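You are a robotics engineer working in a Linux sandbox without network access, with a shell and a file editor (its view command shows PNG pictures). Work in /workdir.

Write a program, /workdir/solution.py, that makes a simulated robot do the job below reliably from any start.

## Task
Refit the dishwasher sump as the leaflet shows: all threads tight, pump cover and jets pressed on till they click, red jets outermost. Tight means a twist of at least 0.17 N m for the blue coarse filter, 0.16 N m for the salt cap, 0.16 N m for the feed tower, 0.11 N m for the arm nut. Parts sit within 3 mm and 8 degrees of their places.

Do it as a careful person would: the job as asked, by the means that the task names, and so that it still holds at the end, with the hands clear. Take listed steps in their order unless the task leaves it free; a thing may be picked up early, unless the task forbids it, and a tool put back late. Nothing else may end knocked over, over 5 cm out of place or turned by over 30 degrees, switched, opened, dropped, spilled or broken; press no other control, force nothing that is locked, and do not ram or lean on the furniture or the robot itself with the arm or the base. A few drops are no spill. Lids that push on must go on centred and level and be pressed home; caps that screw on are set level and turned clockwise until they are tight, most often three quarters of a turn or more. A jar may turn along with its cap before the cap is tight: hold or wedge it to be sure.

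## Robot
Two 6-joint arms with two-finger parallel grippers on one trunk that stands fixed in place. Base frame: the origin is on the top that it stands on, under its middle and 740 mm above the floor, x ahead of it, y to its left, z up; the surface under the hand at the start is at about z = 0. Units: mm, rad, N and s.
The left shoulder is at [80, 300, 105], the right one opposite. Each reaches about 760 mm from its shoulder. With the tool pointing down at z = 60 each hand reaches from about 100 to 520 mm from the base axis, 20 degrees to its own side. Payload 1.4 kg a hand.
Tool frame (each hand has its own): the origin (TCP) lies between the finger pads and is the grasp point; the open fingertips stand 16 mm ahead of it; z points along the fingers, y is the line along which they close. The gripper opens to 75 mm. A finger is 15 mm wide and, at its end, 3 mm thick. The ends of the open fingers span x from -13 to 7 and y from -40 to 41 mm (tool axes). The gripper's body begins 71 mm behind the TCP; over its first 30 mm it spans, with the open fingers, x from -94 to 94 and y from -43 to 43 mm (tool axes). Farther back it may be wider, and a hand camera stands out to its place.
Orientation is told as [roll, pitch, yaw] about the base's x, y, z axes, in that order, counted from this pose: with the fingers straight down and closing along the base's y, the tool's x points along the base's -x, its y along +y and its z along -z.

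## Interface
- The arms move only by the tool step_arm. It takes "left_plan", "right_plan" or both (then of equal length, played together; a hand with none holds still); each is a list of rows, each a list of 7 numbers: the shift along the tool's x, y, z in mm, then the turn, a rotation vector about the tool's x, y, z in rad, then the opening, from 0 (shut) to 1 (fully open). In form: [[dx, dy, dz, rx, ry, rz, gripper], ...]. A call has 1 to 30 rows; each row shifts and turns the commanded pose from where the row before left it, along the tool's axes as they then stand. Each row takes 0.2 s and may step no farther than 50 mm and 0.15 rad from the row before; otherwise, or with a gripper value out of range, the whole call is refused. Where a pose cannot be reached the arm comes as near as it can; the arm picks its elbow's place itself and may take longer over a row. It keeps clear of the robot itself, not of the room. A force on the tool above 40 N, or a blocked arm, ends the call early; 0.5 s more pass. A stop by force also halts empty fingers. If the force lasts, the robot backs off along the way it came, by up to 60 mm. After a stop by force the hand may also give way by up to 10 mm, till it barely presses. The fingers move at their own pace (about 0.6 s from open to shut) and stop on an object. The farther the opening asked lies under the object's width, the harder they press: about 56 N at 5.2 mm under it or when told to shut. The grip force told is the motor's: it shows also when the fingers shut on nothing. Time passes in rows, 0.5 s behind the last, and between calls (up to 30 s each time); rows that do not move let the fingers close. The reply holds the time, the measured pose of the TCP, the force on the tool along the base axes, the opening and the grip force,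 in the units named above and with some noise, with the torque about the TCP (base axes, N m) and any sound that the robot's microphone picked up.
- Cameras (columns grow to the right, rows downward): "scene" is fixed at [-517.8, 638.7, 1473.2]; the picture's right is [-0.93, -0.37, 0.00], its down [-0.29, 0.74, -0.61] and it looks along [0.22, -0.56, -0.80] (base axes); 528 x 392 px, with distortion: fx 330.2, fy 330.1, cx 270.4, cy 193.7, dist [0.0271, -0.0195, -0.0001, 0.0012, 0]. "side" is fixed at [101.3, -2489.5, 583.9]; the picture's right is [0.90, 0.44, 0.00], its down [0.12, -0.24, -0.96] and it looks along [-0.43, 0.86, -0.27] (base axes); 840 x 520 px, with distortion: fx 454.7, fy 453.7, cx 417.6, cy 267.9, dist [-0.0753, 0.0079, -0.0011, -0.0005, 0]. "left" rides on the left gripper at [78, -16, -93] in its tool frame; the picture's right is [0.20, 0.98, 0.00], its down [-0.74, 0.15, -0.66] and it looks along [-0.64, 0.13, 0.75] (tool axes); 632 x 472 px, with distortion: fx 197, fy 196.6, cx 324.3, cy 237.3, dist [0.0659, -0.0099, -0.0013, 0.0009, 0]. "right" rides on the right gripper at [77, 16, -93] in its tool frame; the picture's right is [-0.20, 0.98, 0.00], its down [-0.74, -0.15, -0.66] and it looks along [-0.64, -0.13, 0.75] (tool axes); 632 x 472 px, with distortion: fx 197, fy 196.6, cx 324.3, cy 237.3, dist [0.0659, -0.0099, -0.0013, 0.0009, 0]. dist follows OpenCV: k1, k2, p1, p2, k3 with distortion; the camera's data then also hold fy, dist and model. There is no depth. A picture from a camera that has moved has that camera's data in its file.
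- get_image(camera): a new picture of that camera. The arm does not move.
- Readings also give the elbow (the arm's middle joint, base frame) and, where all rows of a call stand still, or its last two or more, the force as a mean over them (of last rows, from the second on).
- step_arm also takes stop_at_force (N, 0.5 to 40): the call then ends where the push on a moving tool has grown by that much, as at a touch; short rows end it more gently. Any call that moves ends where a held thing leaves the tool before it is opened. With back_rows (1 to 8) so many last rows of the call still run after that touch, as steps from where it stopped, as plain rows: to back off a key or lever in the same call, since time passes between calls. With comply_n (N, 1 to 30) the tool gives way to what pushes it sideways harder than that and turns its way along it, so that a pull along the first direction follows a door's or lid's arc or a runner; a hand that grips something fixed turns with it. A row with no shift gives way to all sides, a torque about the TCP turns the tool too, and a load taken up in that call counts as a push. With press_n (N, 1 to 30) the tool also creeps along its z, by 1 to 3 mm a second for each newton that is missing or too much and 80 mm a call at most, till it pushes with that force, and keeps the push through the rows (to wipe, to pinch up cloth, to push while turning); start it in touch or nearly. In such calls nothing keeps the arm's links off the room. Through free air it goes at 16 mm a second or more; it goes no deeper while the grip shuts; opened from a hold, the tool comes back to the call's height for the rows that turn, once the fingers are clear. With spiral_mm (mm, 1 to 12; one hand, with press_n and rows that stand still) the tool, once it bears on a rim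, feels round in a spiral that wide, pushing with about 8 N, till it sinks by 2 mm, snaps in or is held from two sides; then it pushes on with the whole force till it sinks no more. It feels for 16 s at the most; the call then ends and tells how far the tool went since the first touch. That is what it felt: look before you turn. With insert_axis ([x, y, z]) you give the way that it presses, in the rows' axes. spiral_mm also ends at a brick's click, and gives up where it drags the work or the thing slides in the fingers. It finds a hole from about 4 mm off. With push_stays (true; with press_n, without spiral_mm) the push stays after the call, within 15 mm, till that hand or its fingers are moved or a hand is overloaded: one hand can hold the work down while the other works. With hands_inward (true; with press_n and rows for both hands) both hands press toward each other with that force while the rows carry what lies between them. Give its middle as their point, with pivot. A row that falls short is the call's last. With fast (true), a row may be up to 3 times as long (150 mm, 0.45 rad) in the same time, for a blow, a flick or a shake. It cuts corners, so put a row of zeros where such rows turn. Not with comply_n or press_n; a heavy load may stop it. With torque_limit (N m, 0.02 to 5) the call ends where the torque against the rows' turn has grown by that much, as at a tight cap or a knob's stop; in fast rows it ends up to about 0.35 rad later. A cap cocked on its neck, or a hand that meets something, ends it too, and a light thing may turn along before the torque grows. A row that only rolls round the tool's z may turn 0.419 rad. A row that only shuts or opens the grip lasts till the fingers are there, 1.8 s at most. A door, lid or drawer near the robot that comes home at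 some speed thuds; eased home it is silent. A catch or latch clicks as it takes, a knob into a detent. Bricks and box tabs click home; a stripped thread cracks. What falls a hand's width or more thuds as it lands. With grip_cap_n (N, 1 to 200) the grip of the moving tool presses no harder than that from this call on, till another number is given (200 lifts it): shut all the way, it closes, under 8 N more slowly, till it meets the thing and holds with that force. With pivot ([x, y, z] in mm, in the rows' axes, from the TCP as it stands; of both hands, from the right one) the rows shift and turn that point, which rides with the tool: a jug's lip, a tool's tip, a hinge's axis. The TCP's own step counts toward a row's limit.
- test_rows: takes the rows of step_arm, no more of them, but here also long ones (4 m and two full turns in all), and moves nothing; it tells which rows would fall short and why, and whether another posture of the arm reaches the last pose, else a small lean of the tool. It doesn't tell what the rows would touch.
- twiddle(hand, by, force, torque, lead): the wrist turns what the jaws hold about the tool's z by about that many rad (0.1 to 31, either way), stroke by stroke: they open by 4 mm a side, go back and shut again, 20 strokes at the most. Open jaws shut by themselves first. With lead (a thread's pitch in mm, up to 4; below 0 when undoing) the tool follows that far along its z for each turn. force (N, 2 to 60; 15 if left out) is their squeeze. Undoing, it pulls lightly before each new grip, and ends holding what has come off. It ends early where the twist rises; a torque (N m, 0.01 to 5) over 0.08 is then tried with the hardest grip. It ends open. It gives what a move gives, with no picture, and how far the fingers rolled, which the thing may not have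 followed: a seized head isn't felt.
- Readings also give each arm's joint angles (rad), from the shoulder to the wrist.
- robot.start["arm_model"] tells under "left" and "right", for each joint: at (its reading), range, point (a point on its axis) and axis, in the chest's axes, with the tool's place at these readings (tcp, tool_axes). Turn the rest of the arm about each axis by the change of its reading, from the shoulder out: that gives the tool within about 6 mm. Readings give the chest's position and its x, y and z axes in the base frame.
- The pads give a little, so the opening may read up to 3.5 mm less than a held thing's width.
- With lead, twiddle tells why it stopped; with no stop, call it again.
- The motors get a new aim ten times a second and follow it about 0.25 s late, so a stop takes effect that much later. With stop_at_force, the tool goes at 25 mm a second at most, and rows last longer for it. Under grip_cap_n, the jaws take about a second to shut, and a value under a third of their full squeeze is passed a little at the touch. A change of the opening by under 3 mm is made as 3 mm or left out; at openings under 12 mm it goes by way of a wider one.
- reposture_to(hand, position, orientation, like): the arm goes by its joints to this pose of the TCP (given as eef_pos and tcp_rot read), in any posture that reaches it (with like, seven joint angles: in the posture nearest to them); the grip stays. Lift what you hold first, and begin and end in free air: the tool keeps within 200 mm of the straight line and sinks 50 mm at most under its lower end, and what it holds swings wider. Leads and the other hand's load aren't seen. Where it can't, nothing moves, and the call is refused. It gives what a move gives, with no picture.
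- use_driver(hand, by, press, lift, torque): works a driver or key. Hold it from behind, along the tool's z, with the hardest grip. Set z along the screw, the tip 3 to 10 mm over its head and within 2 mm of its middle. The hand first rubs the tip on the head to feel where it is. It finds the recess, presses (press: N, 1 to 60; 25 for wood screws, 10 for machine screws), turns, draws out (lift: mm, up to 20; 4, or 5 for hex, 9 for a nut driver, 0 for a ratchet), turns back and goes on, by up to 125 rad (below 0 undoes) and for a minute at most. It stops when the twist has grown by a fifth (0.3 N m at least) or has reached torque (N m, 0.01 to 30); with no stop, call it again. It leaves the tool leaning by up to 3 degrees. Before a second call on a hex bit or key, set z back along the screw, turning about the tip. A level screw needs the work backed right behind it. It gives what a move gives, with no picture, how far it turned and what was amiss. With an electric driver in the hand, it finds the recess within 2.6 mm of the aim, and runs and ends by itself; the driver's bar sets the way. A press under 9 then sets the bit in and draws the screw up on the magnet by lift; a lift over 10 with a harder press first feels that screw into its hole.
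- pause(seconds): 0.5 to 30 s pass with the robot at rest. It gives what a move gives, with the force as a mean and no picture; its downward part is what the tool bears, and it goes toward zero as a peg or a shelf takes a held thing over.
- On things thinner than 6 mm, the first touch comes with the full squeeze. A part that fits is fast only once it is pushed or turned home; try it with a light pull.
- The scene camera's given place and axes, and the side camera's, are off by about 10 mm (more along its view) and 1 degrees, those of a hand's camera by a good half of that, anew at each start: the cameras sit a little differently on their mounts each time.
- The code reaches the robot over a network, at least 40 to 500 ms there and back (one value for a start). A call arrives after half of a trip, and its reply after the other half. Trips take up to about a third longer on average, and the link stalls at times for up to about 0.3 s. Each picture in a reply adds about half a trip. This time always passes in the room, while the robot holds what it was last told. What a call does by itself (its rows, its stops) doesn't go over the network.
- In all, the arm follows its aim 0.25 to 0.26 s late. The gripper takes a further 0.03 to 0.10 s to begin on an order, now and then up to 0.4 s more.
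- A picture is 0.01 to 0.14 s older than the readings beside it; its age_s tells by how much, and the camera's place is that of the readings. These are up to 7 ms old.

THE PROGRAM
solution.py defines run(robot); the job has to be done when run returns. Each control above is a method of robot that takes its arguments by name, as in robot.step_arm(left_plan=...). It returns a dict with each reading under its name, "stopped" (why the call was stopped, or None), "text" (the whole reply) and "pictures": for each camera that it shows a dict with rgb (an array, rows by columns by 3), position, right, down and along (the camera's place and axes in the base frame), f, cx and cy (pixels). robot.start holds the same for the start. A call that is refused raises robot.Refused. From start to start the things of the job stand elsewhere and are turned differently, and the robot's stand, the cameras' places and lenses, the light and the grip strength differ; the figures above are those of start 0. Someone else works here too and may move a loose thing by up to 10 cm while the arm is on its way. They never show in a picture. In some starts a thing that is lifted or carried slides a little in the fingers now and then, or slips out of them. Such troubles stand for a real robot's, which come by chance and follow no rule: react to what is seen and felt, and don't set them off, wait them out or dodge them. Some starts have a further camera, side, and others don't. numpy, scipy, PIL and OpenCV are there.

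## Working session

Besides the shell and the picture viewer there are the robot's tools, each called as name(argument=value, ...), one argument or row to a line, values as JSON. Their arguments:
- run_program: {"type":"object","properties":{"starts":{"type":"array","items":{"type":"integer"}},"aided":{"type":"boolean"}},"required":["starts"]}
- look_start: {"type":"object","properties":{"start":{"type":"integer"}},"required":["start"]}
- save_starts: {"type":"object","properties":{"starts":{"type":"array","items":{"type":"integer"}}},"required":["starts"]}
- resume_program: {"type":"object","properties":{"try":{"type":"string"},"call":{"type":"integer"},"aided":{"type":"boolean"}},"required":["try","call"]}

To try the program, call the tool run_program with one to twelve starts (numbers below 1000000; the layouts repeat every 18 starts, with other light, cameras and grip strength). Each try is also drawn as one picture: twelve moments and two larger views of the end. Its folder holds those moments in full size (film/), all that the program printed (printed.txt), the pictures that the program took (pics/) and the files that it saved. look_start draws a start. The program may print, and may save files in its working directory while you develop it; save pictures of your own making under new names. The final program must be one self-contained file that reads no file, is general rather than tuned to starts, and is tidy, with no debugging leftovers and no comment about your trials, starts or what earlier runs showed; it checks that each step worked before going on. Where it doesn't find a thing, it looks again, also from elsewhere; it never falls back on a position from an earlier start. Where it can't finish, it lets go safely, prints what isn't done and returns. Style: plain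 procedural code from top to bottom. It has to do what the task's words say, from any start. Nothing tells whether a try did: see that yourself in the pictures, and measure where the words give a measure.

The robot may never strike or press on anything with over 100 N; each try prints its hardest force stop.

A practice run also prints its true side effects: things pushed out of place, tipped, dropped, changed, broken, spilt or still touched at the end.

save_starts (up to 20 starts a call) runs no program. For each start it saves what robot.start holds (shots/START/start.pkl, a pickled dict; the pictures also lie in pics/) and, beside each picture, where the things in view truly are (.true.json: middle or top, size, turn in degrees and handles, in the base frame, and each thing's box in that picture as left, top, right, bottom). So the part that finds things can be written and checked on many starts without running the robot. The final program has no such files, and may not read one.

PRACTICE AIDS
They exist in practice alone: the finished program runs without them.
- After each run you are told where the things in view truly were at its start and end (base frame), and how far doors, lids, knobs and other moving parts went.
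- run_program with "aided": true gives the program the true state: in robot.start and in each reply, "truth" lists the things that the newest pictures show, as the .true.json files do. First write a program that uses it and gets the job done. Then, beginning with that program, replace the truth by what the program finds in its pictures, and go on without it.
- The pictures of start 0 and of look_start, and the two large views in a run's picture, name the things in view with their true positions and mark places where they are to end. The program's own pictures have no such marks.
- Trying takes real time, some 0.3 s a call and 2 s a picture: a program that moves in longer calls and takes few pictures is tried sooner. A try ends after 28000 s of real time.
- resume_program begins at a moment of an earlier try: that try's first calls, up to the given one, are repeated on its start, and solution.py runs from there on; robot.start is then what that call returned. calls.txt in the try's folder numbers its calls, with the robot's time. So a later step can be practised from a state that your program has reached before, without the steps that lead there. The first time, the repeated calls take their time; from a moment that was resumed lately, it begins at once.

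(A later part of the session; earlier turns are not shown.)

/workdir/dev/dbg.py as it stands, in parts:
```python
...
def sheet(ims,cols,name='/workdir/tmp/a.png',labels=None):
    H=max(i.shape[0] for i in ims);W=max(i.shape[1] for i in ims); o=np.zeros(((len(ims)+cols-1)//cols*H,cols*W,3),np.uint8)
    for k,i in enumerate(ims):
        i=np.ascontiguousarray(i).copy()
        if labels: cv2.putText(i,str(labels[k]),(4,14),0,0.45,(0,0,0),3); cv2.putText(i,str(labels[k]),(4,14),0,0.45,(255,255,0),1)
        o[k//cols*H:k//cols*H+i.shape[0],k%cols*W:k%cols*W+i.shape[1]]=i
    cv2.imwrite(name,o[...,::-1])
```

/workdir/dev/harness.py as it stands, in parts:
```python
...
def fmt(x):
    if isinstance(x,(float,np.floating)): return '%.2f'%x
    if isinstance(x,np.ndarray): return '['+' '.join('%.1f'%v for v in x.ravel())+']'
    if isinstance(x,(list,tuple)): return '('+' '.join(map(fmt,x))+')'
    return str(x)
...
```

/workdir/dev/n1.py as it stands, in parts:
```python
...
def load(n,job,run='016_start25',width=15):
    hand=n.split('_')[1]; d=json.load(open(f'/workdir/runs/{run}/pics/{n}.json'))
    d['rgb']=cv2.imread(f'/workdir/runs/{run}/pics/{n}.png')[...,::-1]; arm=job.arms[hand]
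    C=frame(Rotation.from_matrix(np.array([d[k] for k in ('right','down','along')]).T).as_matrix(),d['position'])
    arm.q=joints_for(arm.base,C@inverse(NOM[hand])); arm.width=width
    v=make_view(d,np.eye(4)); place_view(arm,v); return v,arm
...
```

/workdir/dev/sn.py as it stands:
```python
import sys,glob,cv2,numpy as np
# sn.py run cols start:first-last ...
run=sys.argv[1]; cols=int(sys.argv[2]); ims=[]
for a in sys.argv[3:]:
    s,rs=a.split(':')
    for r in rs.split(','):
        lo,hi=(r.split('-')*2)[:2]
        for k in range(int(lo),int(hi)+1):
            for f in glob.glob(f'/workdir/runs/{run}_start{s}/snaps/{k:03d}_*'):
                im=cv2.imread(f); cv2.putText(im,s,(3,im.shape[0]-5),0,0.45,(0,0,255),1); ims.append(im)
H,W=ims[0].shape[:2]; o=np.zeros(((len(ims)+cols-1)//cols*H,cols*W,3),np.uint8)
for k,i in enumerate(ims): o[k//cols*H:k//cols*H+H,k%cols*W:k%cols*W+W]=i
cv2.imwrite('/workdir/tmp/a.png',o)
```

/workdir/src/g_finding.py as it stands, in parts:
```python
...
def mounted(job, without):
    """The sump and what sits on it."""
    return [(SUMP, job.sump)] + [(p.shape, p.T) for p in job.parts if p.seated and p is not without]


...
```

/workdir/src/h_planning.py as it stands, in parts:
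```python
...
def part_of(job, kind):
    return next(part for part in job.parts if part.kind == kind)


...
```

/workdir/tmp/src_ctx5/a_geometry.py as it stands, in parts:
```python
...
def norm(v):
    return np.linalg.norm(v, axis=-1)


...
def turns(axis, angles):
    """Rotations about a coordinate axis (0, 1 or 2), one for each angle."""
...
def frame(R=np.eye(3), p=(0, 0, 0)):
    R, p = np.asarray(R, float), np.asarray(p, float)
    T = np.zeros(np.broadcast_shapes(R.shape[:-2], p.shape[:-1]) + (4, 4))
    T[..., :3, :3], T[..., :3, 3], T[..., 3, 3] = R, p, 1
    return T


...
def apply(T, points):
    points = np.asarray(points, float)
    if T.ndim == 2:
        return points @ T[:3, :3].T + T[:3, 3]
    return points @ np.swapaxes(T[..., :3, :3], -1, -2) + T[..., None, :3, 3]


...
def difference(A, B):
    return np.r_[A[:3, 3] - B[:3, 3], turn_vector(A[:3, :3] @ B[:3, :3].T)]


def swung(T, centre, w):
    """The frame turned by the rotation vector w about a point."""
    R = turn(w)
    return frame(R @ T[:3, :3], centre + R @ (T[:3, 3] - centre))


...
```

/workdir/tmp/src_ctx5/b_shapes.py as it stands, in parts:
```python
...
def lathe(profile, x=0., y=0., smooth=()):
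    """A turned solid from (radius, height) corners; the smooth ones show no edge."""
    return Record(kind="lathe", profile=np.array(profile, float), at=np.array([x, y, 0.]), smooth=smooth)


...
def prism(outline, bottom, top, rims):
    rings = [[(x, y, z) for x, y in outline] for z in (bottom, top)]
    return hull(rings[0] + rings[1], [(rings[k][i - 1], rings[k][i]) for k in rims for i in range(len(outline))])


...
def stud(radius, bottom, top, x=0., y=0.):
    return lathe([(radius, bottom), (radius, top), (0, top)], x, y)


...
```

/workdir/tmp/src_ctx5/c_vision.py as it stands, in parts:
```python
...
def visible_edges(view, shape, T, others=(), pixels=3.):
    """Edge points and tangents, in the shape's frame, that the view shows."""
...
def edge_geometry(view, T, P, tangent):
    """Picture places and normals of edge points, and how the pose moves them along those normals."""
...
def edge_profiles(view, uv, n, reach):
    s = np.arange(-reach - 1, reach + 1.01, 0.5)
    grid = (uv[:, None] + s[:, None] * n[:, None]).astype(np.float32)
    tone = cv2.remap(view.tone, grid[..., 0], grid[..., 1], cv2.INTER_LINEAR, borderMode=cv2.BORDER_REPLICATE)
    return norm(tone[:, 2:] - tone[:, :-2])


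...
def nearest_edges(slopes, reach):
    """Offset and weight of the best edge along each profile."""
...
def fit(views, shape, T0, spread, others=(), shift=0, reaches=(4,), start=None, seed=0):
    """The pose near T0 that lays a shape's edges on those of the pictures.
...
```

```bash
cd /workdir; python dev/sn.py 017 6 25:10,11,13,14,16,21,22,24,25,27,30,31,33,35,42,43,45,46; cut -c1-200 runs/017_start25/log.txt | grep -v "^    sump 0\|KEEP\|^PART.*call 718" | grep -v "inspect\|again" | sed -n '215,330p' | grep -v "lower\|hover"
```

```text
      #83 p66 load 0.50: mine-true [-1.0 0.5 -1.0] true [430.0, 126.0, 137.0] tilt 6 yaw -134.0 [127.0, 147.0]
  support [-0.4 0.1 -1.5 -0.9 0.3 2.8] 0.40 261 18
      #84 p66 support 0.40: mine-true [-0.3 -0.1 -2.2] true [422.0, 60.0, 119.0] tilt 4 yaw -97.0 [97.0, 141.0]
  slip [1.6 -1.0 8.6] sight [76.3 -39.3 -51.4] doubt 9.72 depth -0.29
  support [-0.5 -0.6 0.3 0.2 -0.1 -2.7] 0.46 255 18
      #85 p67 support 0.46: mine-true [-0.4 -0.0 -0.5] true [422.0, 59.0, 119.0] tilt 0 yaw -97.0 [106.0, 131.0]
    wiggle 1.20 [-0.6 0.5 6.0] F [2.0 -0.6 5.7]
  load [-1.2 -0.1 1.5 0.0 -0.4 -0.1] 0.52 58 y -1.07
      #86 p68 load 0.52: mine-true [-1.8 0.2 -0.7] true [432.0, 126.0, 137.0] tilt 6 yaw -134.0 [127.0, 147.0]
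  support [-1.2 -0.6 -1.1 -0.9 0.1 2.4] 0.41 259 18
      #87 p68 support 0.41: mine-true [-1.1 -0.8 -1.9] true [422.0, 60.0, 119.0] tilt 4 yaw -97.0 [97.0, 141.0]
  slip [2.9 -0.3 8.8] sight [76.9 -38.5 -51.1] doubt 10.78 depth 0.04
SETBACK green jet it does not go onto its seat
    pull [0.1 0.6 8.5] F [-1.8 1.0 -0.8]
  load [-3.7 0.4 4.6 -0.0 -0.8 0.1] 0.58 51 y -0.78
      #88 p69 load 0.58: mine-true [3.0 0.1 -1.2] true [423.0, 130.0, 185.0] tilt 6 yaw -134.0 [175.0, 195.0]
  put down [232.7 -191.3 11.5] 0.31 2.16
  load [-0.1 0.1 0.3 -0.2 0.4 0.1] 0.64 51 y -0.65
      #89 p70 load 0.64: mine-true [-0.8 -2.3 -1.9] true [234.0, -183.0, 49.0] tilt 5 yaw 174.0 [39.0, 59.0]
  support [-0.3 1.0 -0.1 -0.2 -0.1 -3.9] 0.49 223 18
      #90 p72 support 0.49: mine-true [-0.2 0.6 -0.8] true [422.0, 60.0, 119.0] tilt 0 yaw -97.0 [106.0, 131.0]
  plan left 2.62 lean 20.00 15.80 joints (-1.25 0.86 0.94 0.94 0.03 0.04) False
  grip left miss [-1.7 -0.2 -1.2] width 14.40 15.80 F [0.8 0.9 1.1]
  load [-0.9 -0.2 -1.6 -0.0 2.0 0.0] 0.56 49 y -0.15
      #95 p77 load 0.56: mine-true [-1.6 -3.3 -0.2] true [232.0, -183.0, 56.0] tilt 2 yaw 174.0 [47.0, 66.0]
  load [-0.1 0.1 0.3 -0.1 1.5 0.0] 0.54 48 y -0.03
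      #96 p78 load 0.54: mine-true [3.7 -1.3 -2.9] true [428.0, 132.0, 151.0] tilt 3 yaw -142.0 [142.0, 161.0]
  support [-0.9 0.3 -0.6 -0.1 -0.2 0.2] 0.47 266 18
      #97 p78 support 0.47: mine-true [-0.9 -0.0 -1.3] true [422.0, 60.0, 119.0] tilt 0 yaw -97.0 [106.0, 131.0]
    wiggle 1.20 [-0.3 -0.2 3.4] F [0.4 -0.8 4.0]
  load [0.7 -0.1 -0.4 0.1 0.8 -0.0] 0.52 48 y -0.15
      #98 p79 load 0.52: mine-true [2.4 -3.4 -3.4] true [427.0, 131.0, 137.0] tilt 4 yaw -142.0 [127.0, 146.0]
  support [-1.3 -1.9 -1.2 -0.9 0.1 3.5] 0.40 248 18
      #99 p79 support 0.40: mine-true [-1.2 -2.1 -2.0] true [422.0, 60.0, 119.0] tilt 3 yaw -97.0 [98.0, 141.0]
  slip [3.9 1.5 4.9] sight [76.8 -37.5 -52.0] doubt 7.24 depth -6.00
  support [-0.9 -0.7 -0.1 -0.0 -0.1 -2.6] 0.49 263 18
      #100 p80 support 0.49: mine-true [-0.8 -0.1 -0.8] true [422.0, 59.0, 119.0] tilt 0 yaw -97.0 [106.0, 131.0]
    wiggle 1.20 [0.7 -1.5 5.7] F [1.7 -1.7 5.7]
  load [-0.7 -0.0 1.1 -0.2 0.1 0.1] 0.53 48 y -0.54
      #101 p81 load 0.53: mine-true [-1.0 -0.5 -1.4] true [432.0, 125.0, 137.0] tilt 5 yaw -142.0 [127.0, 147.0]
  support [-0.9 -0.9 -1.6 -1.3 0.2 1.9] 0.40 263 18
      #102 p81 support 0.40: mine-true [-0.8 -1.1 -2.4] true [422.0, 60.0, 119.0] tilt 4 yaw -97.0 [97.0, 141.0]
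  slip [2.9 -1.9 8.8] sight [77.7 -38.3 -50.0] doubt 11.18 depth -0.06
  support [-0.5 0.0 0.5 0.0 -0.2 -2.7] 0.48 256 18
      #103 p82 support 0.48: mine-true [-0.4 0.6 -0.3] true [422.0, 59.0, 119.0] tilt 0 yaw -98.0 [106.0, 131.0]
    wiggle 1.20 [0.2 -1.7 5.3] F [2.7 -1.1 6.4]
  load [0.7 -0.0 -0.1 0.3 18.0 -0.2] 0.58 55 y -0.66
      #104 p83 load 0.58: mine-true [-0.2 -2.5 -1.2] true [433.0, 127.0, 137.0] tilt 5 yaw -142.0 [127.0, 147.0]
  support [-1.6 -1.8 -1.3 -1.0 0.0 2.1] 0.41 265 18
      #105 p83 support 0.41: mine-true [-1.5 -2.0 -2.1] true [422.0, 60.0, 119.0] tilt 4 yaw -98.0 [97.0, 141.0]
  slip [3.6 -0.2 7.9] sight [77.2 -38.4 -50.6] doubt 10.09 depth -1.56
  support [1.0 0.4 -0.2 -0.1 -0.4 -3.2] 0.42 276 18
      #106 p84 support 0.42: mine-true [1.0 1.0 -1.0] true [422.0, 59.0, 119.0] tilt 0 yaw -99.0 [106.0, 131.0]
    wiggle 1.20 [-0.4 -1.1 7.4] F [1.7 -0.7 5.0]
  load [0.2 -0.2 -0.0 0.2 1.0 -0.2] 0.57 52 y -0.90
      #107 p85 load 0.57: mine-true [-1.0 -0.7 -1.3] true [434.0, 127.0, 139.0] tilt 22 yaw -141.0 [126.0, 151.0]
  support [-0.1 1.2 -1.4 -0.4 0.0 -46.1] 0.34 204 18
      #108 p85 support 0.34: mine-true [0.1 0.9 -2.1] true [422.0, 60.0, 119.0] tilt 4 yaw -99.0 [97.0, 141.0]
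SETBACK green jet the spray arm is not where it was
    pull [1.3 -0.9 9.1] F [-1.8 0.8 -1.3]
  load [0.2 -0.0 -0.9 0.0 -0.1 -0.0] 0.52 60 y -0.92
      #109 p86 load 0.52: mine-true [-0.6 0.8 1.1] true [425.0, 132.0, 186.0] tilt 23 yaw -141.0 [174.0, 199.0]
  support [-0.0 0.9 -0.0 -0.2 -0.0 -1.7] 0.48 218 18
      #110 p88 support 0.48: mine-true [0.1 1.5 -0.8] true [422.0, 59.0, 119.0] tilt 0 yaw -100.0 [106.0, 131.0]
  plan left 2.63 lean 20.00 15.80 joints (-1.24 0.88 0.90 0.97 0.05 0.11) False
  grip left miss [0.6 -1.1 -1.0] width 14.40 15.80 F [1.1 -2.8 1.3]
  load [-0.9 -0.3 -1.2 0.2 1.6 -0.1] 0.59 50 y -0.27
      #115 p93 load 0.59: mine-true [-1.1 -2.4 -2.4] true [238.0, -185.0, 58.0] tilt 0 yaw -143.0 [49.0, 67.0]
  load [0.2 -0.1 0.0 0.5 1.2 -0.2] 0.55 51 y -0.40
      #116 p94 load 0.55: mine-true [3.2 -0.7 -2.6] true [433.0, 128.0, 154.0] tilt 3 yaw -88.0 [144.0, 163.0]
  support [-1.0 -0.0 -0.4 0.0 -0.1 0.5] 0.48 266 18
      #117 p94 support 0.48: mine-true [-0.9 0.6 -1.2] true [422.0, 59.0, 119.0] tilt 0 yaw -100.0 [106.0, 131.0]
    wiggle 1.20 [-1.1 0.1 3.3] F [1.1 0.7 5.6]
  load [0.4 -0.0 -0.2 0.2 1.1 -0.1] 0.54 51 y -0.45
      #118 p95 load 0.54: mine-true [2.7 -1.1 -2.4] true [429.0, 128.0, 136.0] tilt 4 yaw -87.0 [127.0, 146.0]
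  support [-0.7 -1.2 -1.0 -2.1 0.2 2.2] 0.41 249 18
      #119 p95 support 0.41: mine-true [-0.6 -1.2 -1.8] true [422.0, 60.0, 119.0] tilt 4 yaw -100.0 [97.0, 141.0]
  slip [0.9 0.4 6.2] sight [80.7 -23.8 -54.1] doubt 5.34 depth -4.21
  support [-0.7 -0.1 0.2 0.1 -0.3 -1.4] 0.45 264 18
      #120 p96 support 0.45: mine-true [-0.7 0.5 -0.6] true [422.0, 59.0, 119.0] tilt 0 yaw -99.0 [106.0, 131.0]
    wiggle 1.20 [-5.5 2.0 -2.1] F [1.5 -1.3 4.6]
  load [-0.0 0.2 0.2 -0.2 0.2 0.1] 0.50 41 y -0.55
      #121 p97 load 0.50: mine-true [-0.8 0.7 -0.3] true [428.0, 128.0, 129.0] tilt 3 yaw -88.0 [120.0, 139.0]
  support [0.7 -0.8 -1.7 -0.5 -0.1 8.0] 0.41 257 18
      #122 p97 support 0.41: mine-true [0.7 -1.1 -2.4] true [422.0, 60.0, 119.0] tilt 3 yaw -95.0 [98.0, 140.0]
  slip [2.5 1.8 0.3] sight [80.1 -23.7 -55.0] doubt 4.15 depth -6.00
  support [-0.3 0.4 0.2 0.1 -0.3 -3.3] 0.44 278 18
      #123 p98 support 0.44: mine-true [-0.3 -0.1 -0.6] true [422.0, 60.0, 119.0] tilt 0 yaw -95.0 [106.0, 131.0]
```

View /workdir/tmp/a.png

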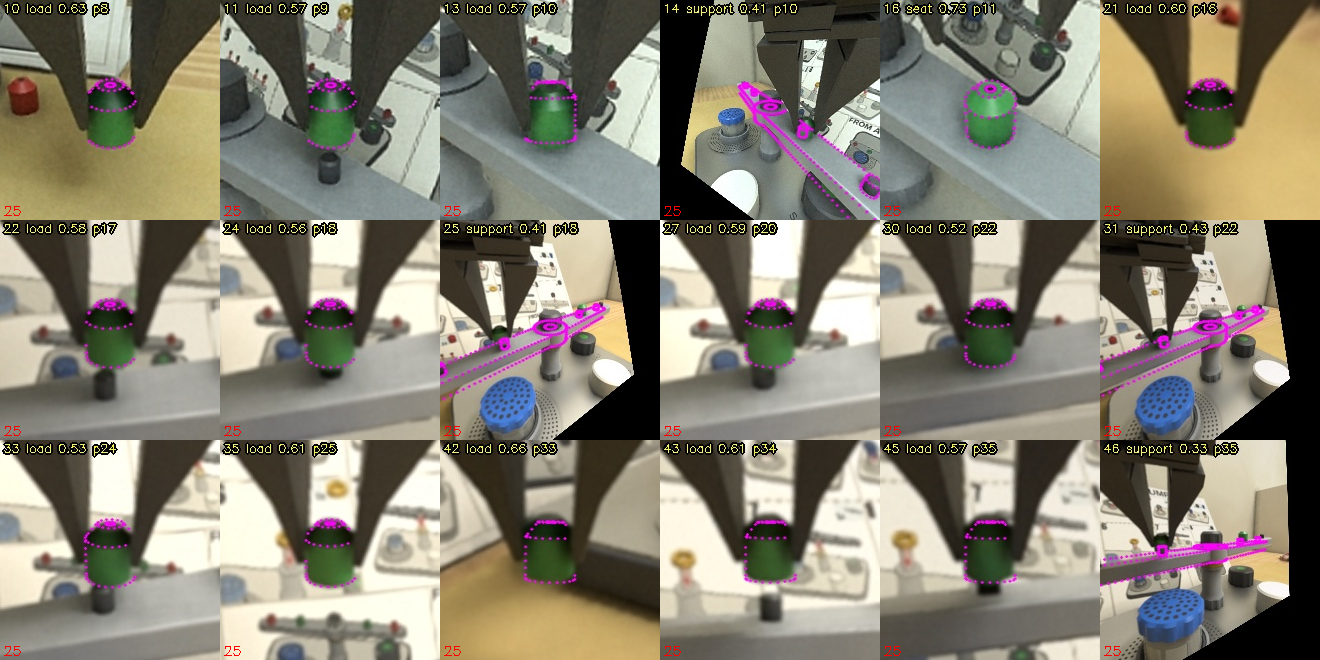

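```bash
cd /workdir; ls runs/017_start25/*.pkl; cat > dev/n2.py <<'E'
from n1 import *
import glob
job=pickle.load(open('/workdir/runs/017_start25/job757.pkl','rb')); job.robot=None
names=sorted([os.path.basename(f)[:-4] for f in glob.glob('/workdir/runs/017_start25/pics/*.png')],key=lambda n:int(n.split('_')[0]))
names=[n for n in names if int(n.split('_')[0])>717]
L=open('/workdir/runs/017_start25/log.txt').read().split('\n')
sa=part_of(job,'spray arm'); jet=[p for p in job.parts if p.kind=='jet'][1]; jet.T=None
ims=[]
for i,l in enumerate(L):
    if l.startswith('  slip'):
        m=re.search(r'p(\d+) support.*tilt (\d) yaw (\S+)',L[i-1]); p=int(m[1]); yaw=float(m[3]); jt=re.search(r'true (\[.*?\]) tilt (\d+).*(\[.*\])',L[i-3])
        v,arm=load(names[p-1],job,'017_start25')
        side=np.sign(eval(jt[1])[1]-60)
        T0=frame(turns(2,np.radians(yaw+3)),apply(job.sump,(*TOWER_SEAT,106))); s=np.sign(T0[1,0])*side
        out=[]
        for tilt,sp in ((0,.01),(.06,.01),(.06,.02)):
            T1=swung(T0,apply(T0,9*UP),tilt*s*T0[:3,1])
            f=max([fit([v],sa.shape,T1,[1.5,1.5,1.5,sp,sp,y],mounted(job,sa),reaches=r) for y,r in ((.02,(3,)),(.02,(8,4)),(.1,(16,8,4)))],key=lambda f:f.score)
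            out.append('%.2f %s'%(f.score,fmt(np.r_[difference(f.T,T0)*(1,1,1,57.3,57.3,57.3)][[0,1,2,3,4,5]])))
        print(p,names[p-1],jt[1],jt[3],*out,sep=' | ')
E
cd dev; python n2.py
```

```text
runs/017_start25/job1164.pkl
runs/017_start25/job718.pkl
runs/017_start25/job757.pklTraceback (most recent call last):
  File "/workdir/dev/n2.py", line 13, in <module>
    side=np.sign(eval(jt[1])[1]-60)
                 ~~~~^^^^^^^
  File "<string>", line 1
    [-4.9 -1.4 1.8] true [421.0, -9.0, 129.0]
     ^^^^^^^^^^^^^
SyntaxError: invalid syntax. Perhaps you forgot a comma?
```

```bash
cd /workdir/dev; sed -i "s/jt=re.search(r'true (/jt=re.search(r'\\\\] true (/" n2.py; python n2.py
```

```text
10 | 806_right | [421.0, -9.0, 129.0] | [120.0, 138.0] | 0.32 [-1.6 1.4 1.9 1.1 -0.7 -4.3] | 0.50 [-2.0 -1.0 -0.2 3.6 -0.3 -2.9] | 0.50 [-1.9 -1.0 -0.2 3.6 -0.6 -2.9]
18 | 836_left | [419.0, 129.0, 136.0] | [127.0, 146.0] | 0.39 [0.0 -1.6 -1.1 -0.7 -0.1 0.9] | 0.42 [-1.7 -1.5 0.5 -3.2 -0.4 -2.4] | 0.42 [-1.7 -1.5 0.5 -3.2 -0.6 -2.4]
20 | 847_left | [424.0, 126.0, 137.0] | [127.0, 146.0] | 0.39 [0.6 -1.1 -1.6 -1.0 0.0 1.3] | 0.44 [-1.1 -0.6 -0.0 -3.3 -0.2 -2.1] | 0.43 [-1.8 -0.5 0.5 -3.8 -0.5 -2.7]
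22 | 855_left | [422.0, 128.0, 129.0] | [119.0, 138.0] | 0.40 [-0.2 -2.0 -1.1 -0.8 -0.2 1.3] | 0.44 [-1.9 -1.8 0.5 -3.3 -0.5 -2.2] | 0.45 [-2.2 -1.8 0.8 -3.7 -0.9 -2.7]
24 | 864_left | [427.0, 125.0, 137.0] | [127.0, 147.0] | 0.40 [0.0 -1.9 -1.1 -1.0 -0.2 0.5] | 0.45 [-1.7 -1.4 0.5 -3.5 -0.5 -3.2] | 0.46 [-1.9 -1.4 0.6 -3.7 -0.7 -3.6]
46 | 944_left | [427.0, 128.0, 136.0] | [126.0, 146.0] | 0.37 [1.0 -2.3 -1.3 -0.8 0.1 1.2] | 0.42 [-2.1 -1.7 0.7 -3.5 0.3 -2.9] | 0.42 [-2.0 -1.7 0.6 -3.5 0.1 -3.0]
48 | 953_left | [433.0, 125.0, 137.0] | [127.0, 146.0] | 0.39 [0.2 -1.4 -1.4 -1.1 0.1 0.4] | 0.44 [-1.1 -0.5 0.2 -3.5 0.2 -2.3] | 0.44 [-1.0 -0.6 0.2 -3.4 -0.2 -2.2]
50 | 961_left | [434.0, 126.0, 137.0] | [127.0, 147.0] | 0.39 [0.1 -1.2 -1.4 -1.0 0.0 0.3] | 0.43 [-1.2 -0.5 0.3 -3.3 0.1 -2.2] | 0.43 [-1.2 -0.5 0.3 -3.3 -0.3 -2.2]
52 | 970_left | [432.0, 128.0, 129.0] | [119.0, 139.0] | 0.40 [-0.3 -2.5 -1.3 -0.7 0.1 0.5] | 0.41 [-1.7 -1.9 0.3 -3.2 0.0 -2.9] | 0.42 [-1.6 -2.0 0.3 -3.2 -0.3 -2.9]
62 | 1011_left | [426.0, 130.0, 136.0] | [127.0, 146.0] | 0.38 [-1.3 -1.9 -0.6 -0.9 0.2 0.2] | 0.42 [-2.0 -2.1 0.6 -3.3 0.1 -2.5] | 0.43 [-1.9 -2.0 0.6 -3.3 -0.1 -2.4]
64 | 1023_left | [431.0, 125.0, 137.0] | [127.0, 147.0] | 0.39 [-1.1 -1.7 -0.7 -1.1 0.2 0.0] | 0.44 [-1.7 -1.6 0.4 -3.7 0.2 -2.9] | 0.43 [-1.7 -1.6 0.4 -3.6 -0.1 -2.8]
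66 | 1035_left | [430.0, 126.0, 137.0] | [127.0, 147.0] | 0.39 [-1.0 -1.2 -0.7 -0.9 0.3 0.3] | 0.44 [-1.5 -1.1 0.2 -3.6 0.1 -2.8] | 0.45 [-1.4 -1.2 0.2 -3.4 -0.0 -2.5]
68 | 1043_left | [432.0, 126.0, 137.0] | [127.0, 147.0] | 0.38 [-1.3 -1.9 -0.8 -0.9 0.2 -0.0] | 0.44 [-1.9 -1.9 0.2 -3.4 0.0 -2.7] | 0.44 [-1.8 -1.9 0.3 -3.3 -0.3 -2.7]
79 | 1082_left | [427.0, 131.0, 137.0] | [127.0, 146.0] | 0.38 [-1.4 -1.8 -0.8 -0.9 0.1 0.1] | 0.43 [-2.0 -1.7 0.1 -3.5 0.1 -2.9] | 0.42 [-2.0 -1.7 0.2 -3.6 -0.2 -3.0]
81 | 1095_left | [432.0, 125.0, 137.0] | [127.0, 147.0] | 0.38 [-0.1 -0.9 -1.2 -0.9 0.3 0.1] | 0.46 [-1.0 -0.7 0.0 -3.4 0.0 -3.0] | 0.46 [-0.9 -0.7 0.0 -3.4 -0.1 -3.0]
83 | 1103_left | [433.0, 127.0, 137.0] | [127.0, 147.0] | 0.38 [-1.0 -1.8 -0.8 -0.9 0.3 0.1] | 0.45 [-1.6 -1.5 0.4 -3.5 0.2 -2.9] | 0.45 [-1.5 -1.5 0.4 -3.6 -0.0 -2.9]
95 | 1153_left | [429.0, 128.0, 136.0] | [127.0, 146.0] | 0.39 [0.5 -2.8 -1.9 -0.7 0.0 1.1] | 0.41 [-1.9 -1.9 0.4 -3.3 0.3 -2.1] | 0.42 [-1.6 -1.8 0.3 -3.4 0.1 -2.2]
97 | 1163_left | [428.0, 128.0, 129.0] | [120.0, 139.0] | 0.42 [0.1 -2.3 -1.0 -0.5 -0.1 0.7] | 0.43 [-1.8 -1.9 1.0 -3.1 -0.2 -2.3] | 0.43 [-1.8 -1.8 1.1 -3.3 -0.6 -2.5]
99 | 1174_left | [433.0, 125.0, 137.0] | [127.0, 147.0] | 0.37 [-0.0 -1.9 -1.5 -0.9 0.1 -0.1] | 0.45 [-1.5 -1.4 0.2 -3.3 -0.0 -2.6] | 0.44 [-1.6 -1.3 0.4 -3.5 -0.3 -2.9]
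101 | 1182_left | [424.0, 128.0, 129.0] | [120.0, 138.0] | 0.41 [-0.5 -2.1 -0.7 -0.8 -0.2 -0.2] | 0.42 [-2.3 -2.1 1.2 -3.1 -0.4 -2.6] | 0.43 [-2.3 -2.0 1.4 -3.2 -0.7 -2.9]
111 | 1218_left | [423.0, 128.0, 129.0] | [120.0, 139.0] | 0.42 [-0.0 1.0 -1.4 -0.3 0.1 -2.7] | 0.46 [-0.2 0.0 -0.5 -3.5 -0.0 -2.9] | 0.46 [-0.2 -0.0 -0.4 -4.0 0.0 -2.8]
119 | 1248_right | [419.0, -66.0, 125.0] | [114.0, 136.0] | 0.31 [-0.4 0.3 -1.5 -0.7 -0.1 2.4] | 0.39 [-1.1 0.1 -1.3 4.4 0.0 0.3] | 0.39 [-0.7 0.4 -1.4 4.6 -0.1 0.5]
121 | 1260_right | [400.0, -64.0, 126.0] | [116.0, 136.0] | 0.39 [0.5 -1.3 -2.3 0.9 -0.3 -7.9] | 0.37 [-0.3 1.2 -0.2 4.1 -0.5 0.5] | 0.38 [-0.2 1.0 -0.3 4.2 -0.5 0.7]
123 | 1275_right | [417.0, -60.0, 133.0] | [123.0, 142.0] | 0.35 [-0.4 0.5 0.2 -0.3 0.2 -10.3] | 0.48 [-1.7 0.4 -1.2 4.0 -0.3 -2.9] | 0.48 [-1.7 0.2 -1.3 4.1 -1.1 -3.0]
```

```bash
cd /workdir; cat > dev/n3.py <<'E'
from n1 import *
import glob
job=pickle.load(open('/workdir/runs/017_start25/job757.pkl','rb')); job.robot=None
names=sorted([os.path.basename(f)[:-4] for f in glob.glob('/workdir/runs/017_start25/pics/*.png')],key=lambda n:int(n.split('_')[0]))
names=[n for n in names if int(n.split('_')[0])>717]
sa=part_of(job,'spray arm'); sa.shape=SHAPES['spray arm']; ims=[]
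for p,yaw,w in ((9,-90,15),(17,-92,15),(28,-95,75),(39,-99,75)):
    v,arm=load(names[p-1],job,'017_start25',w)
    T0=frame(turns(2,np.radians(yaw)),apply(job.sump,(*TOWER_SEAT,106))); others=mounted(job,sa)
    f=max([fit([v],sa.shape,T0,[3,3,3,.02,.02,.1],others,reaches=r,seed=s) for r in ((8,4),(16,8,4)) for s in range(2)],key=lambda f:f.score)
    P,t=visible_edges(v,sa.shape,f.T,others); uv,n,_=edge_geometry(v,f.T,P,t)
    off,wt=nearest_edges(edge_profiles(v,uv,n,2.5),2.5); m=np.sqrt(wt)*np.exp(-.5*(off/.7)**2)
    lo=(uv.min(0)-12).clip(0).astype(int); hi=(uv.max(0)+12).astype(int); k=min(1400/(hi-lo)[0],5)
    im=cv2.resize(v.rgb[lo[1]:hi[1],lo[0]:hi[0]],None,fx=k,fy=k,interpolation=cv2.INTER_CUBIC)
    for q,mm in zip(uv,m): cv2.circle(im,tuple((((q-lo+.5)*k-.5)*16).astype(int).tolist()),28,(int(255*(1-mm)),int(255*mm),0),-1,cv2.LINE_AA,4)
    ims.append(im[::-1,::-1]); print(p,f.score,f.count)
sheet(ims[:2],1); sheet(ims[2:],1,'/workdir/tmp/b.png')
E
cd dev; python n3.py
```

```text
9 0.5455002285312907 281
17 0.4586792178552434 267
28 0.48284782952087596 219
39 0.48561552290456717 234
```

View /workdir/tmp/a.png

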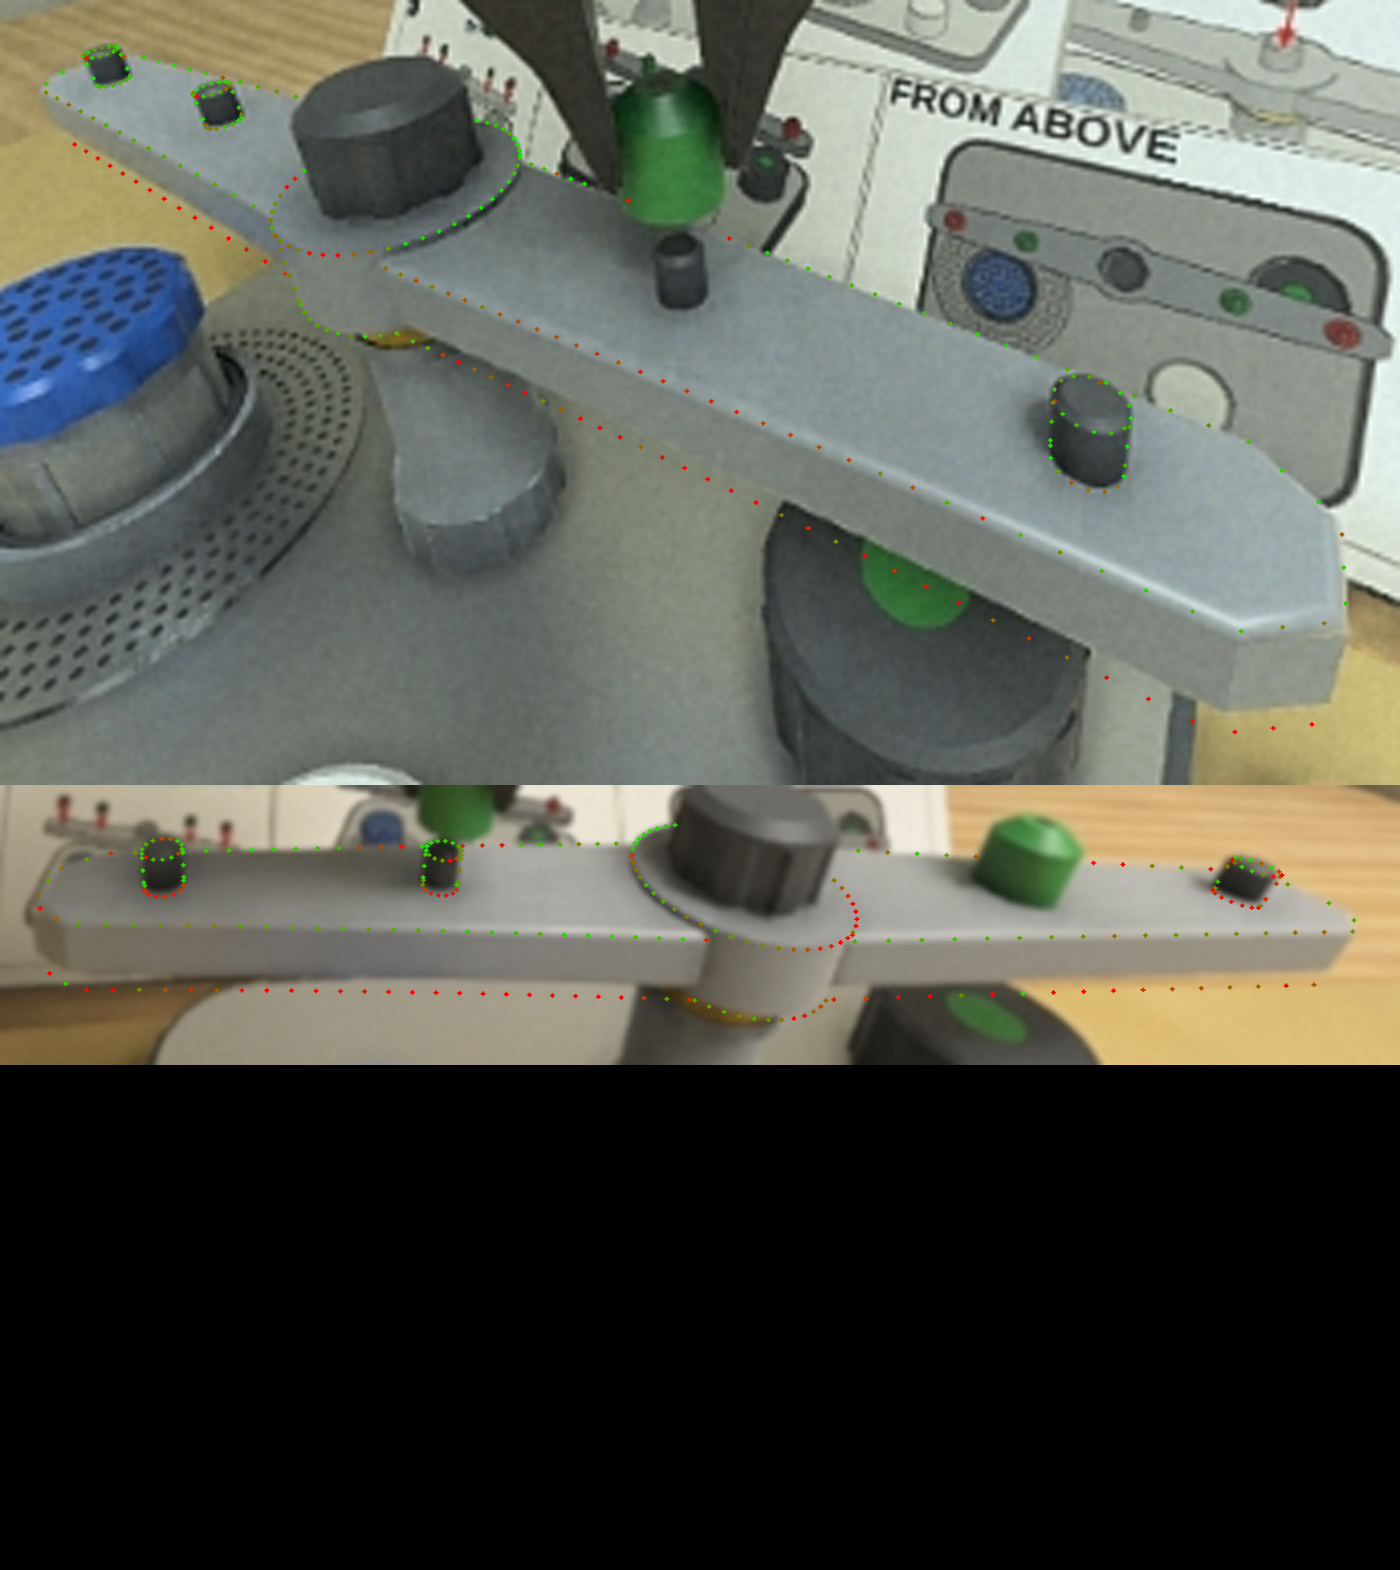

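```bash
cd /workdir; ls dev; cat > dev/n4.py <<'E'
from n1 import *
import glob,c_vision
job=pickle.load(open('/workdir/runs/017_start25/job757.pkl','rb')); job.robot=None
names=sorted([os.path.basename(f)[:-4] for f in glob.glob('/workdir/runs/017_start25/pics/*.png')],key=lambda n:int(n.split('_')[0]))
names=[n for n in names if int(n.split('_')[0])>717]
L=open('/workdir/runs/017_start25/log.txt').read().split('\n')
sa=part_of(job,'spray arm')
def arm_shape(p):
    W=np.array([(12,-p['w0']),(p['x1'],-p['w1']),(p['x2'],-p['w2']),(p['x2'],p['w2']),(p['x1'],p['w1']),(12,p['w0'])])
    return [lathe([(8.2,0),(p['hr'],0),(p['hr'],p['ht']),(8.2,p['ht']),(8.2,0)],smooth=[4]),prism(W,p['wb'],p['wt'],[0,1]),prism(-W,p['wb'],p['wt'],[0,1])]+[stud(p['nr'],p['wt'],p['nt'],x) for x in (-p['n2'],-p['n1'],p['n1'],p['n2'])]
P0=dict(w0=17.8,x1=140,w1=11.6,x2=148,w2=5.5,hr=23.1,ht=18.2,wb=3.8,wt=15.7,nr=3.8,nt=24.5,n1=68.2,n2=125.4)
data=[]
for l in L:
    m=re.search(r'p(\d+) support.*true \[4.*119.0\] tilt 0 yaw (\S+)',l)
    if m:
        v,arm=load(names[int(m[1])-1],job,'017_start25',20)
        T0=frame(turns(2,np.radians(float(m[2]))),apply(job.sump,(*TOWER_SEAT,106))); others=mounted(job,sa)
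        if arm.name=='left' and sum(d[3]=='left' for d in data)>=10: continue
        f=max([fit([v],arm_shape(P0),T0,[3,3,3,.02,.02,.1],others,reaches=r,seed=s) for r in ((8,4),(16,8,4)) for s in range(1)],key=lambda f:f.score)
        print(m[1],arm.name,'%.2f'%f.score,f.count,fmt(difference(f.T,T0)*(1,1,1,57,57,57)))
        if f.score>.45: data.append([v,f.T,others,arm.name])
pickle.dump(data,open('/workdir/tmp/sa_data.pkl','wb'))
E
cd dev; python n4.py
```

```text
__pycache__
ba.py
c1.py
c2.py
c3.py
c4.py
c5.py
c6.py
calib.py
cam.py
cams0.pkl
cams1.pkl
cams2.pkl
cams3.pkl
dbg.py
dry.py
ed.py
eng.py
exp1.py
f1.py
f2.py
f3.py
fing0.pkl
fing1.pkl
fing2.pkl
g1.py
g10.py
g11.py
g2.py
g3.py
g4.py
g5.py
g5.sh
g6.py
g7.py
g8.py
g9.py
harness.py
k1.py
k2.py
k3.py
k4.py
kin.py
l1.py
layouts.pkl
lib0.py
mount0.pkl
n1.py
n2.py
n3.py
p0.py
p1.py
p2.py
p3.py
p4.py
pr2.py
pr3.py
pr4.py
pr5.py
probe1.py
q1.py
shapes.py
sheet.py
sn.py
st.py
t1.py
t10.py
t2.py
t3.py
t4.py
t5.py
t6.py
t7.py
t8.py
t9.py
v1.py
v2.py
1 left 0.50 276 [-1.6 -0.7 -0.1 -0.1 -1.3 -0.1]
9 right 0.62 282 [-2.4 -0.5 -0.7 0.0 -0.4 -0.5]
11 right 0.64 272 [-1.4 -1.8 -1.2 -0.1 -0.5 -0.5]
17 left 0.54 269 [-0.3 0.9 0.2 -0.0 -0.3 0.3]
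19 left 0.52 272 [-1.7 -1.8 1.4 -0.1 -0.2 0.0]
21 left 0.52 270 [-0.7 -1.6 0.8 0.0 -0.4 0.1]
23 left 0.53 278 [-1.5 -0.9 1.0 0.0 -0.5 0.2]
28 left 0.60 221 [-0.6 0.6 0.5 -0.1 0.0 0.3]
34 left 0.46 288 [-0.9 -1.5 -0.1 -0.2 -0.9 0.0]
39 left 0.59 236 [-1.0 0.6 0.4 -0.2 0.1 -0.0]
45 left 0.55 285 [-0.5 -0.0 0.0 -0.1 0.0 0.5]
47 left 0.55 288 [-1.0 -1.6 0.6 0.1 -0.1 0.3]
118 right 0.57 254 [-1.7 -0.9 -0.9 0.0 -1.3 0.1]
124 right 0.56 250 [-1.4 -1.4 -0.1 0.2 -1.1 0.2]
126 right 0.51 234 [-0.7 -3.6 -0.4 0.3 -0.0 0.3]
128 right 0.55 240 [0.0 -3.5 -1.4 0.1 0.2 0.0]
130 right 0.63 248 [-1.2 -2.7 -0.7 -0.0 -0.4 -0.0]
```

```bash
cd /workdir; cat > dev/n5.py <<'E'
from n1 import *
import c_vision
exec(open('n4.py').read().split("sa=part_of(job,'spray arm')")[1].split("data=[]")[0])
data=pickle.load(open('/workdir/tmp/sa_data.pkl','rb'))
def profiles(g):
    def ep(view,uv,n,reach):
        s=np.arange(-reach-1,reach+1.01,0.5); grid=(uv[:,None]+s[:,None]*n[:,None]).astype(np.float32)
        if not hasattr(view,'lin') or view.g!=g: view.lin=cv2.GaussianBlur(((view.rgb.astype(np.float32)+40*(g<2))/255)**g,(0,0),.6); view.g=g
        t=cv2.remap(view.lin,grid[...,0],grid[...,1],cv2.INTER_LINEAR,borderMode=cv2.BORDER_REPLICATE)
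        return norm((t[:,2:]-t[:,:-2])/(g*(t.mean(1,keepdims=True)+.03*(g>2))))
    return ep
def score(p,ds):
    sh=arm_shape(p); return np.mean([fit([v],sh,T,[3,3,3,.02,.02,.1],o,reaches=()).score for v,T,o,_ in ds])
g=float(sys.argv[1])
if g: c_vision.edge_profiles=profiles(g)
for hand in ('left','right'):
    ds=[d for d in data if d[3]==hand][:7]; p=dict(P0); best=score(p,ds); b0=best
    for step in (.4,.2,.1):
        for k in p:
            if k=='n2': continue
            xs=np.array([-1,0,1])*step*(4 if k[0]=='x' else 2 if k=='w2' else 1)*1.5
            ys=[score({**p,k:p[k]+x},ds) for x in xs]; c=np.polyfit(xs,ys,2)
            p[k]+=np.clip(-c[1]/2/c[0],xs[0],xs[2]) if c[0]<0 else xs[np.argmax(ys)]
        for d in ds: d[1]=fit([d[0]],arm_shape(p),d[1],[3,3,3,.02,.02,.1],d[2],reaches=()).T
    print(g,hand,'%.3f %.3f'%(b0,score(p,ds)),{k:round(float(x),2) for k,x in p.items()},flush=True)
E
cd dev; export OMP_NUM_THREADS=1 OPENBLAS_NUM_THREADS=1; (python n5.py 0; python n5.py 2.2) > /tmp/o1 & python n5.py 1 > /tmp/o2; wait; cat /tmp/o1 /tmp/o2
```

```text
0.0 left 0.522 0.557 {'w0': 18.55, 'x1': 140.3, 'w1': 12.09, 'x2': 147.67, 'w2': 5.81, 'hr': 22.82, 'ht': 18.35, 'wb': 3.98, 'wt': 15.64, 'nr': 3.63, 'nt': 24.45, 'n1': 68.31, 'n2': 125.4}
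0.0 right 0.580 0.597 {'w0': 18.12, 'x1': 139.88, 'w1': 11.68, 'x2': 148.18, 'w2': 6.13, 'hr': 23.02, 'ht': 18.43, 'wb': 3.76, 'wt': 15.62, 'nr': 3.83, 'nt': 24.73, 'n1': 67.38, 'n2': 125.4}
2.2 left 0.545 0.598 {'w0': 18.25, 'x1': 139.56, 'w1': 12.17, 'x2': 147.85, 'w2': 5.67, 'hr': 22.76, 'ht': 18.55, 'wb': 3.6, 'wt': 15.53, 'nr': 3.86, 'nt': 24.52, 'n1': 68.04, 'n2': 125.4}
2.2 right 0.590 0.610 {'w0': 18.06, 'x1': 140.82, 'w1': 11.82, 'x2': 148.42, 'w2': 5.44, 'hr': 23.12, 'ht': 18.29, 'wb': 3.57, 'wt': 15.45, 'nr': 3.88, 'nt': 24.67, 'n1': 67.77, 'n2': 125.4}
1.0 left 0.534 0.564 {'w0': 18.39, 'x1': 140.38, 'w1': 12.29, 'x2': 148.01, 'w2': 5.1, 'hr': 22.83, 'ht': 18.33, 'wb': 3.75, 'wt': 15.42, 'nr': 3.71, 'nt': 24.37, 'n1': 68.07, 'n2': 125.4}
1.0 right 0.584 0.602 {'w0': 18.08, 'x1': 139.96, 'w1': 11.83, 'x2': 148.37, 'w2': 5.71, 'hr': 23.02, 'ht': 18.39, 'wb': 3.74, 'wt': 15.52, 'nr': 3.92, 'nt': 24.66, 'n1': 67.86, 'n2': 125.4}
```

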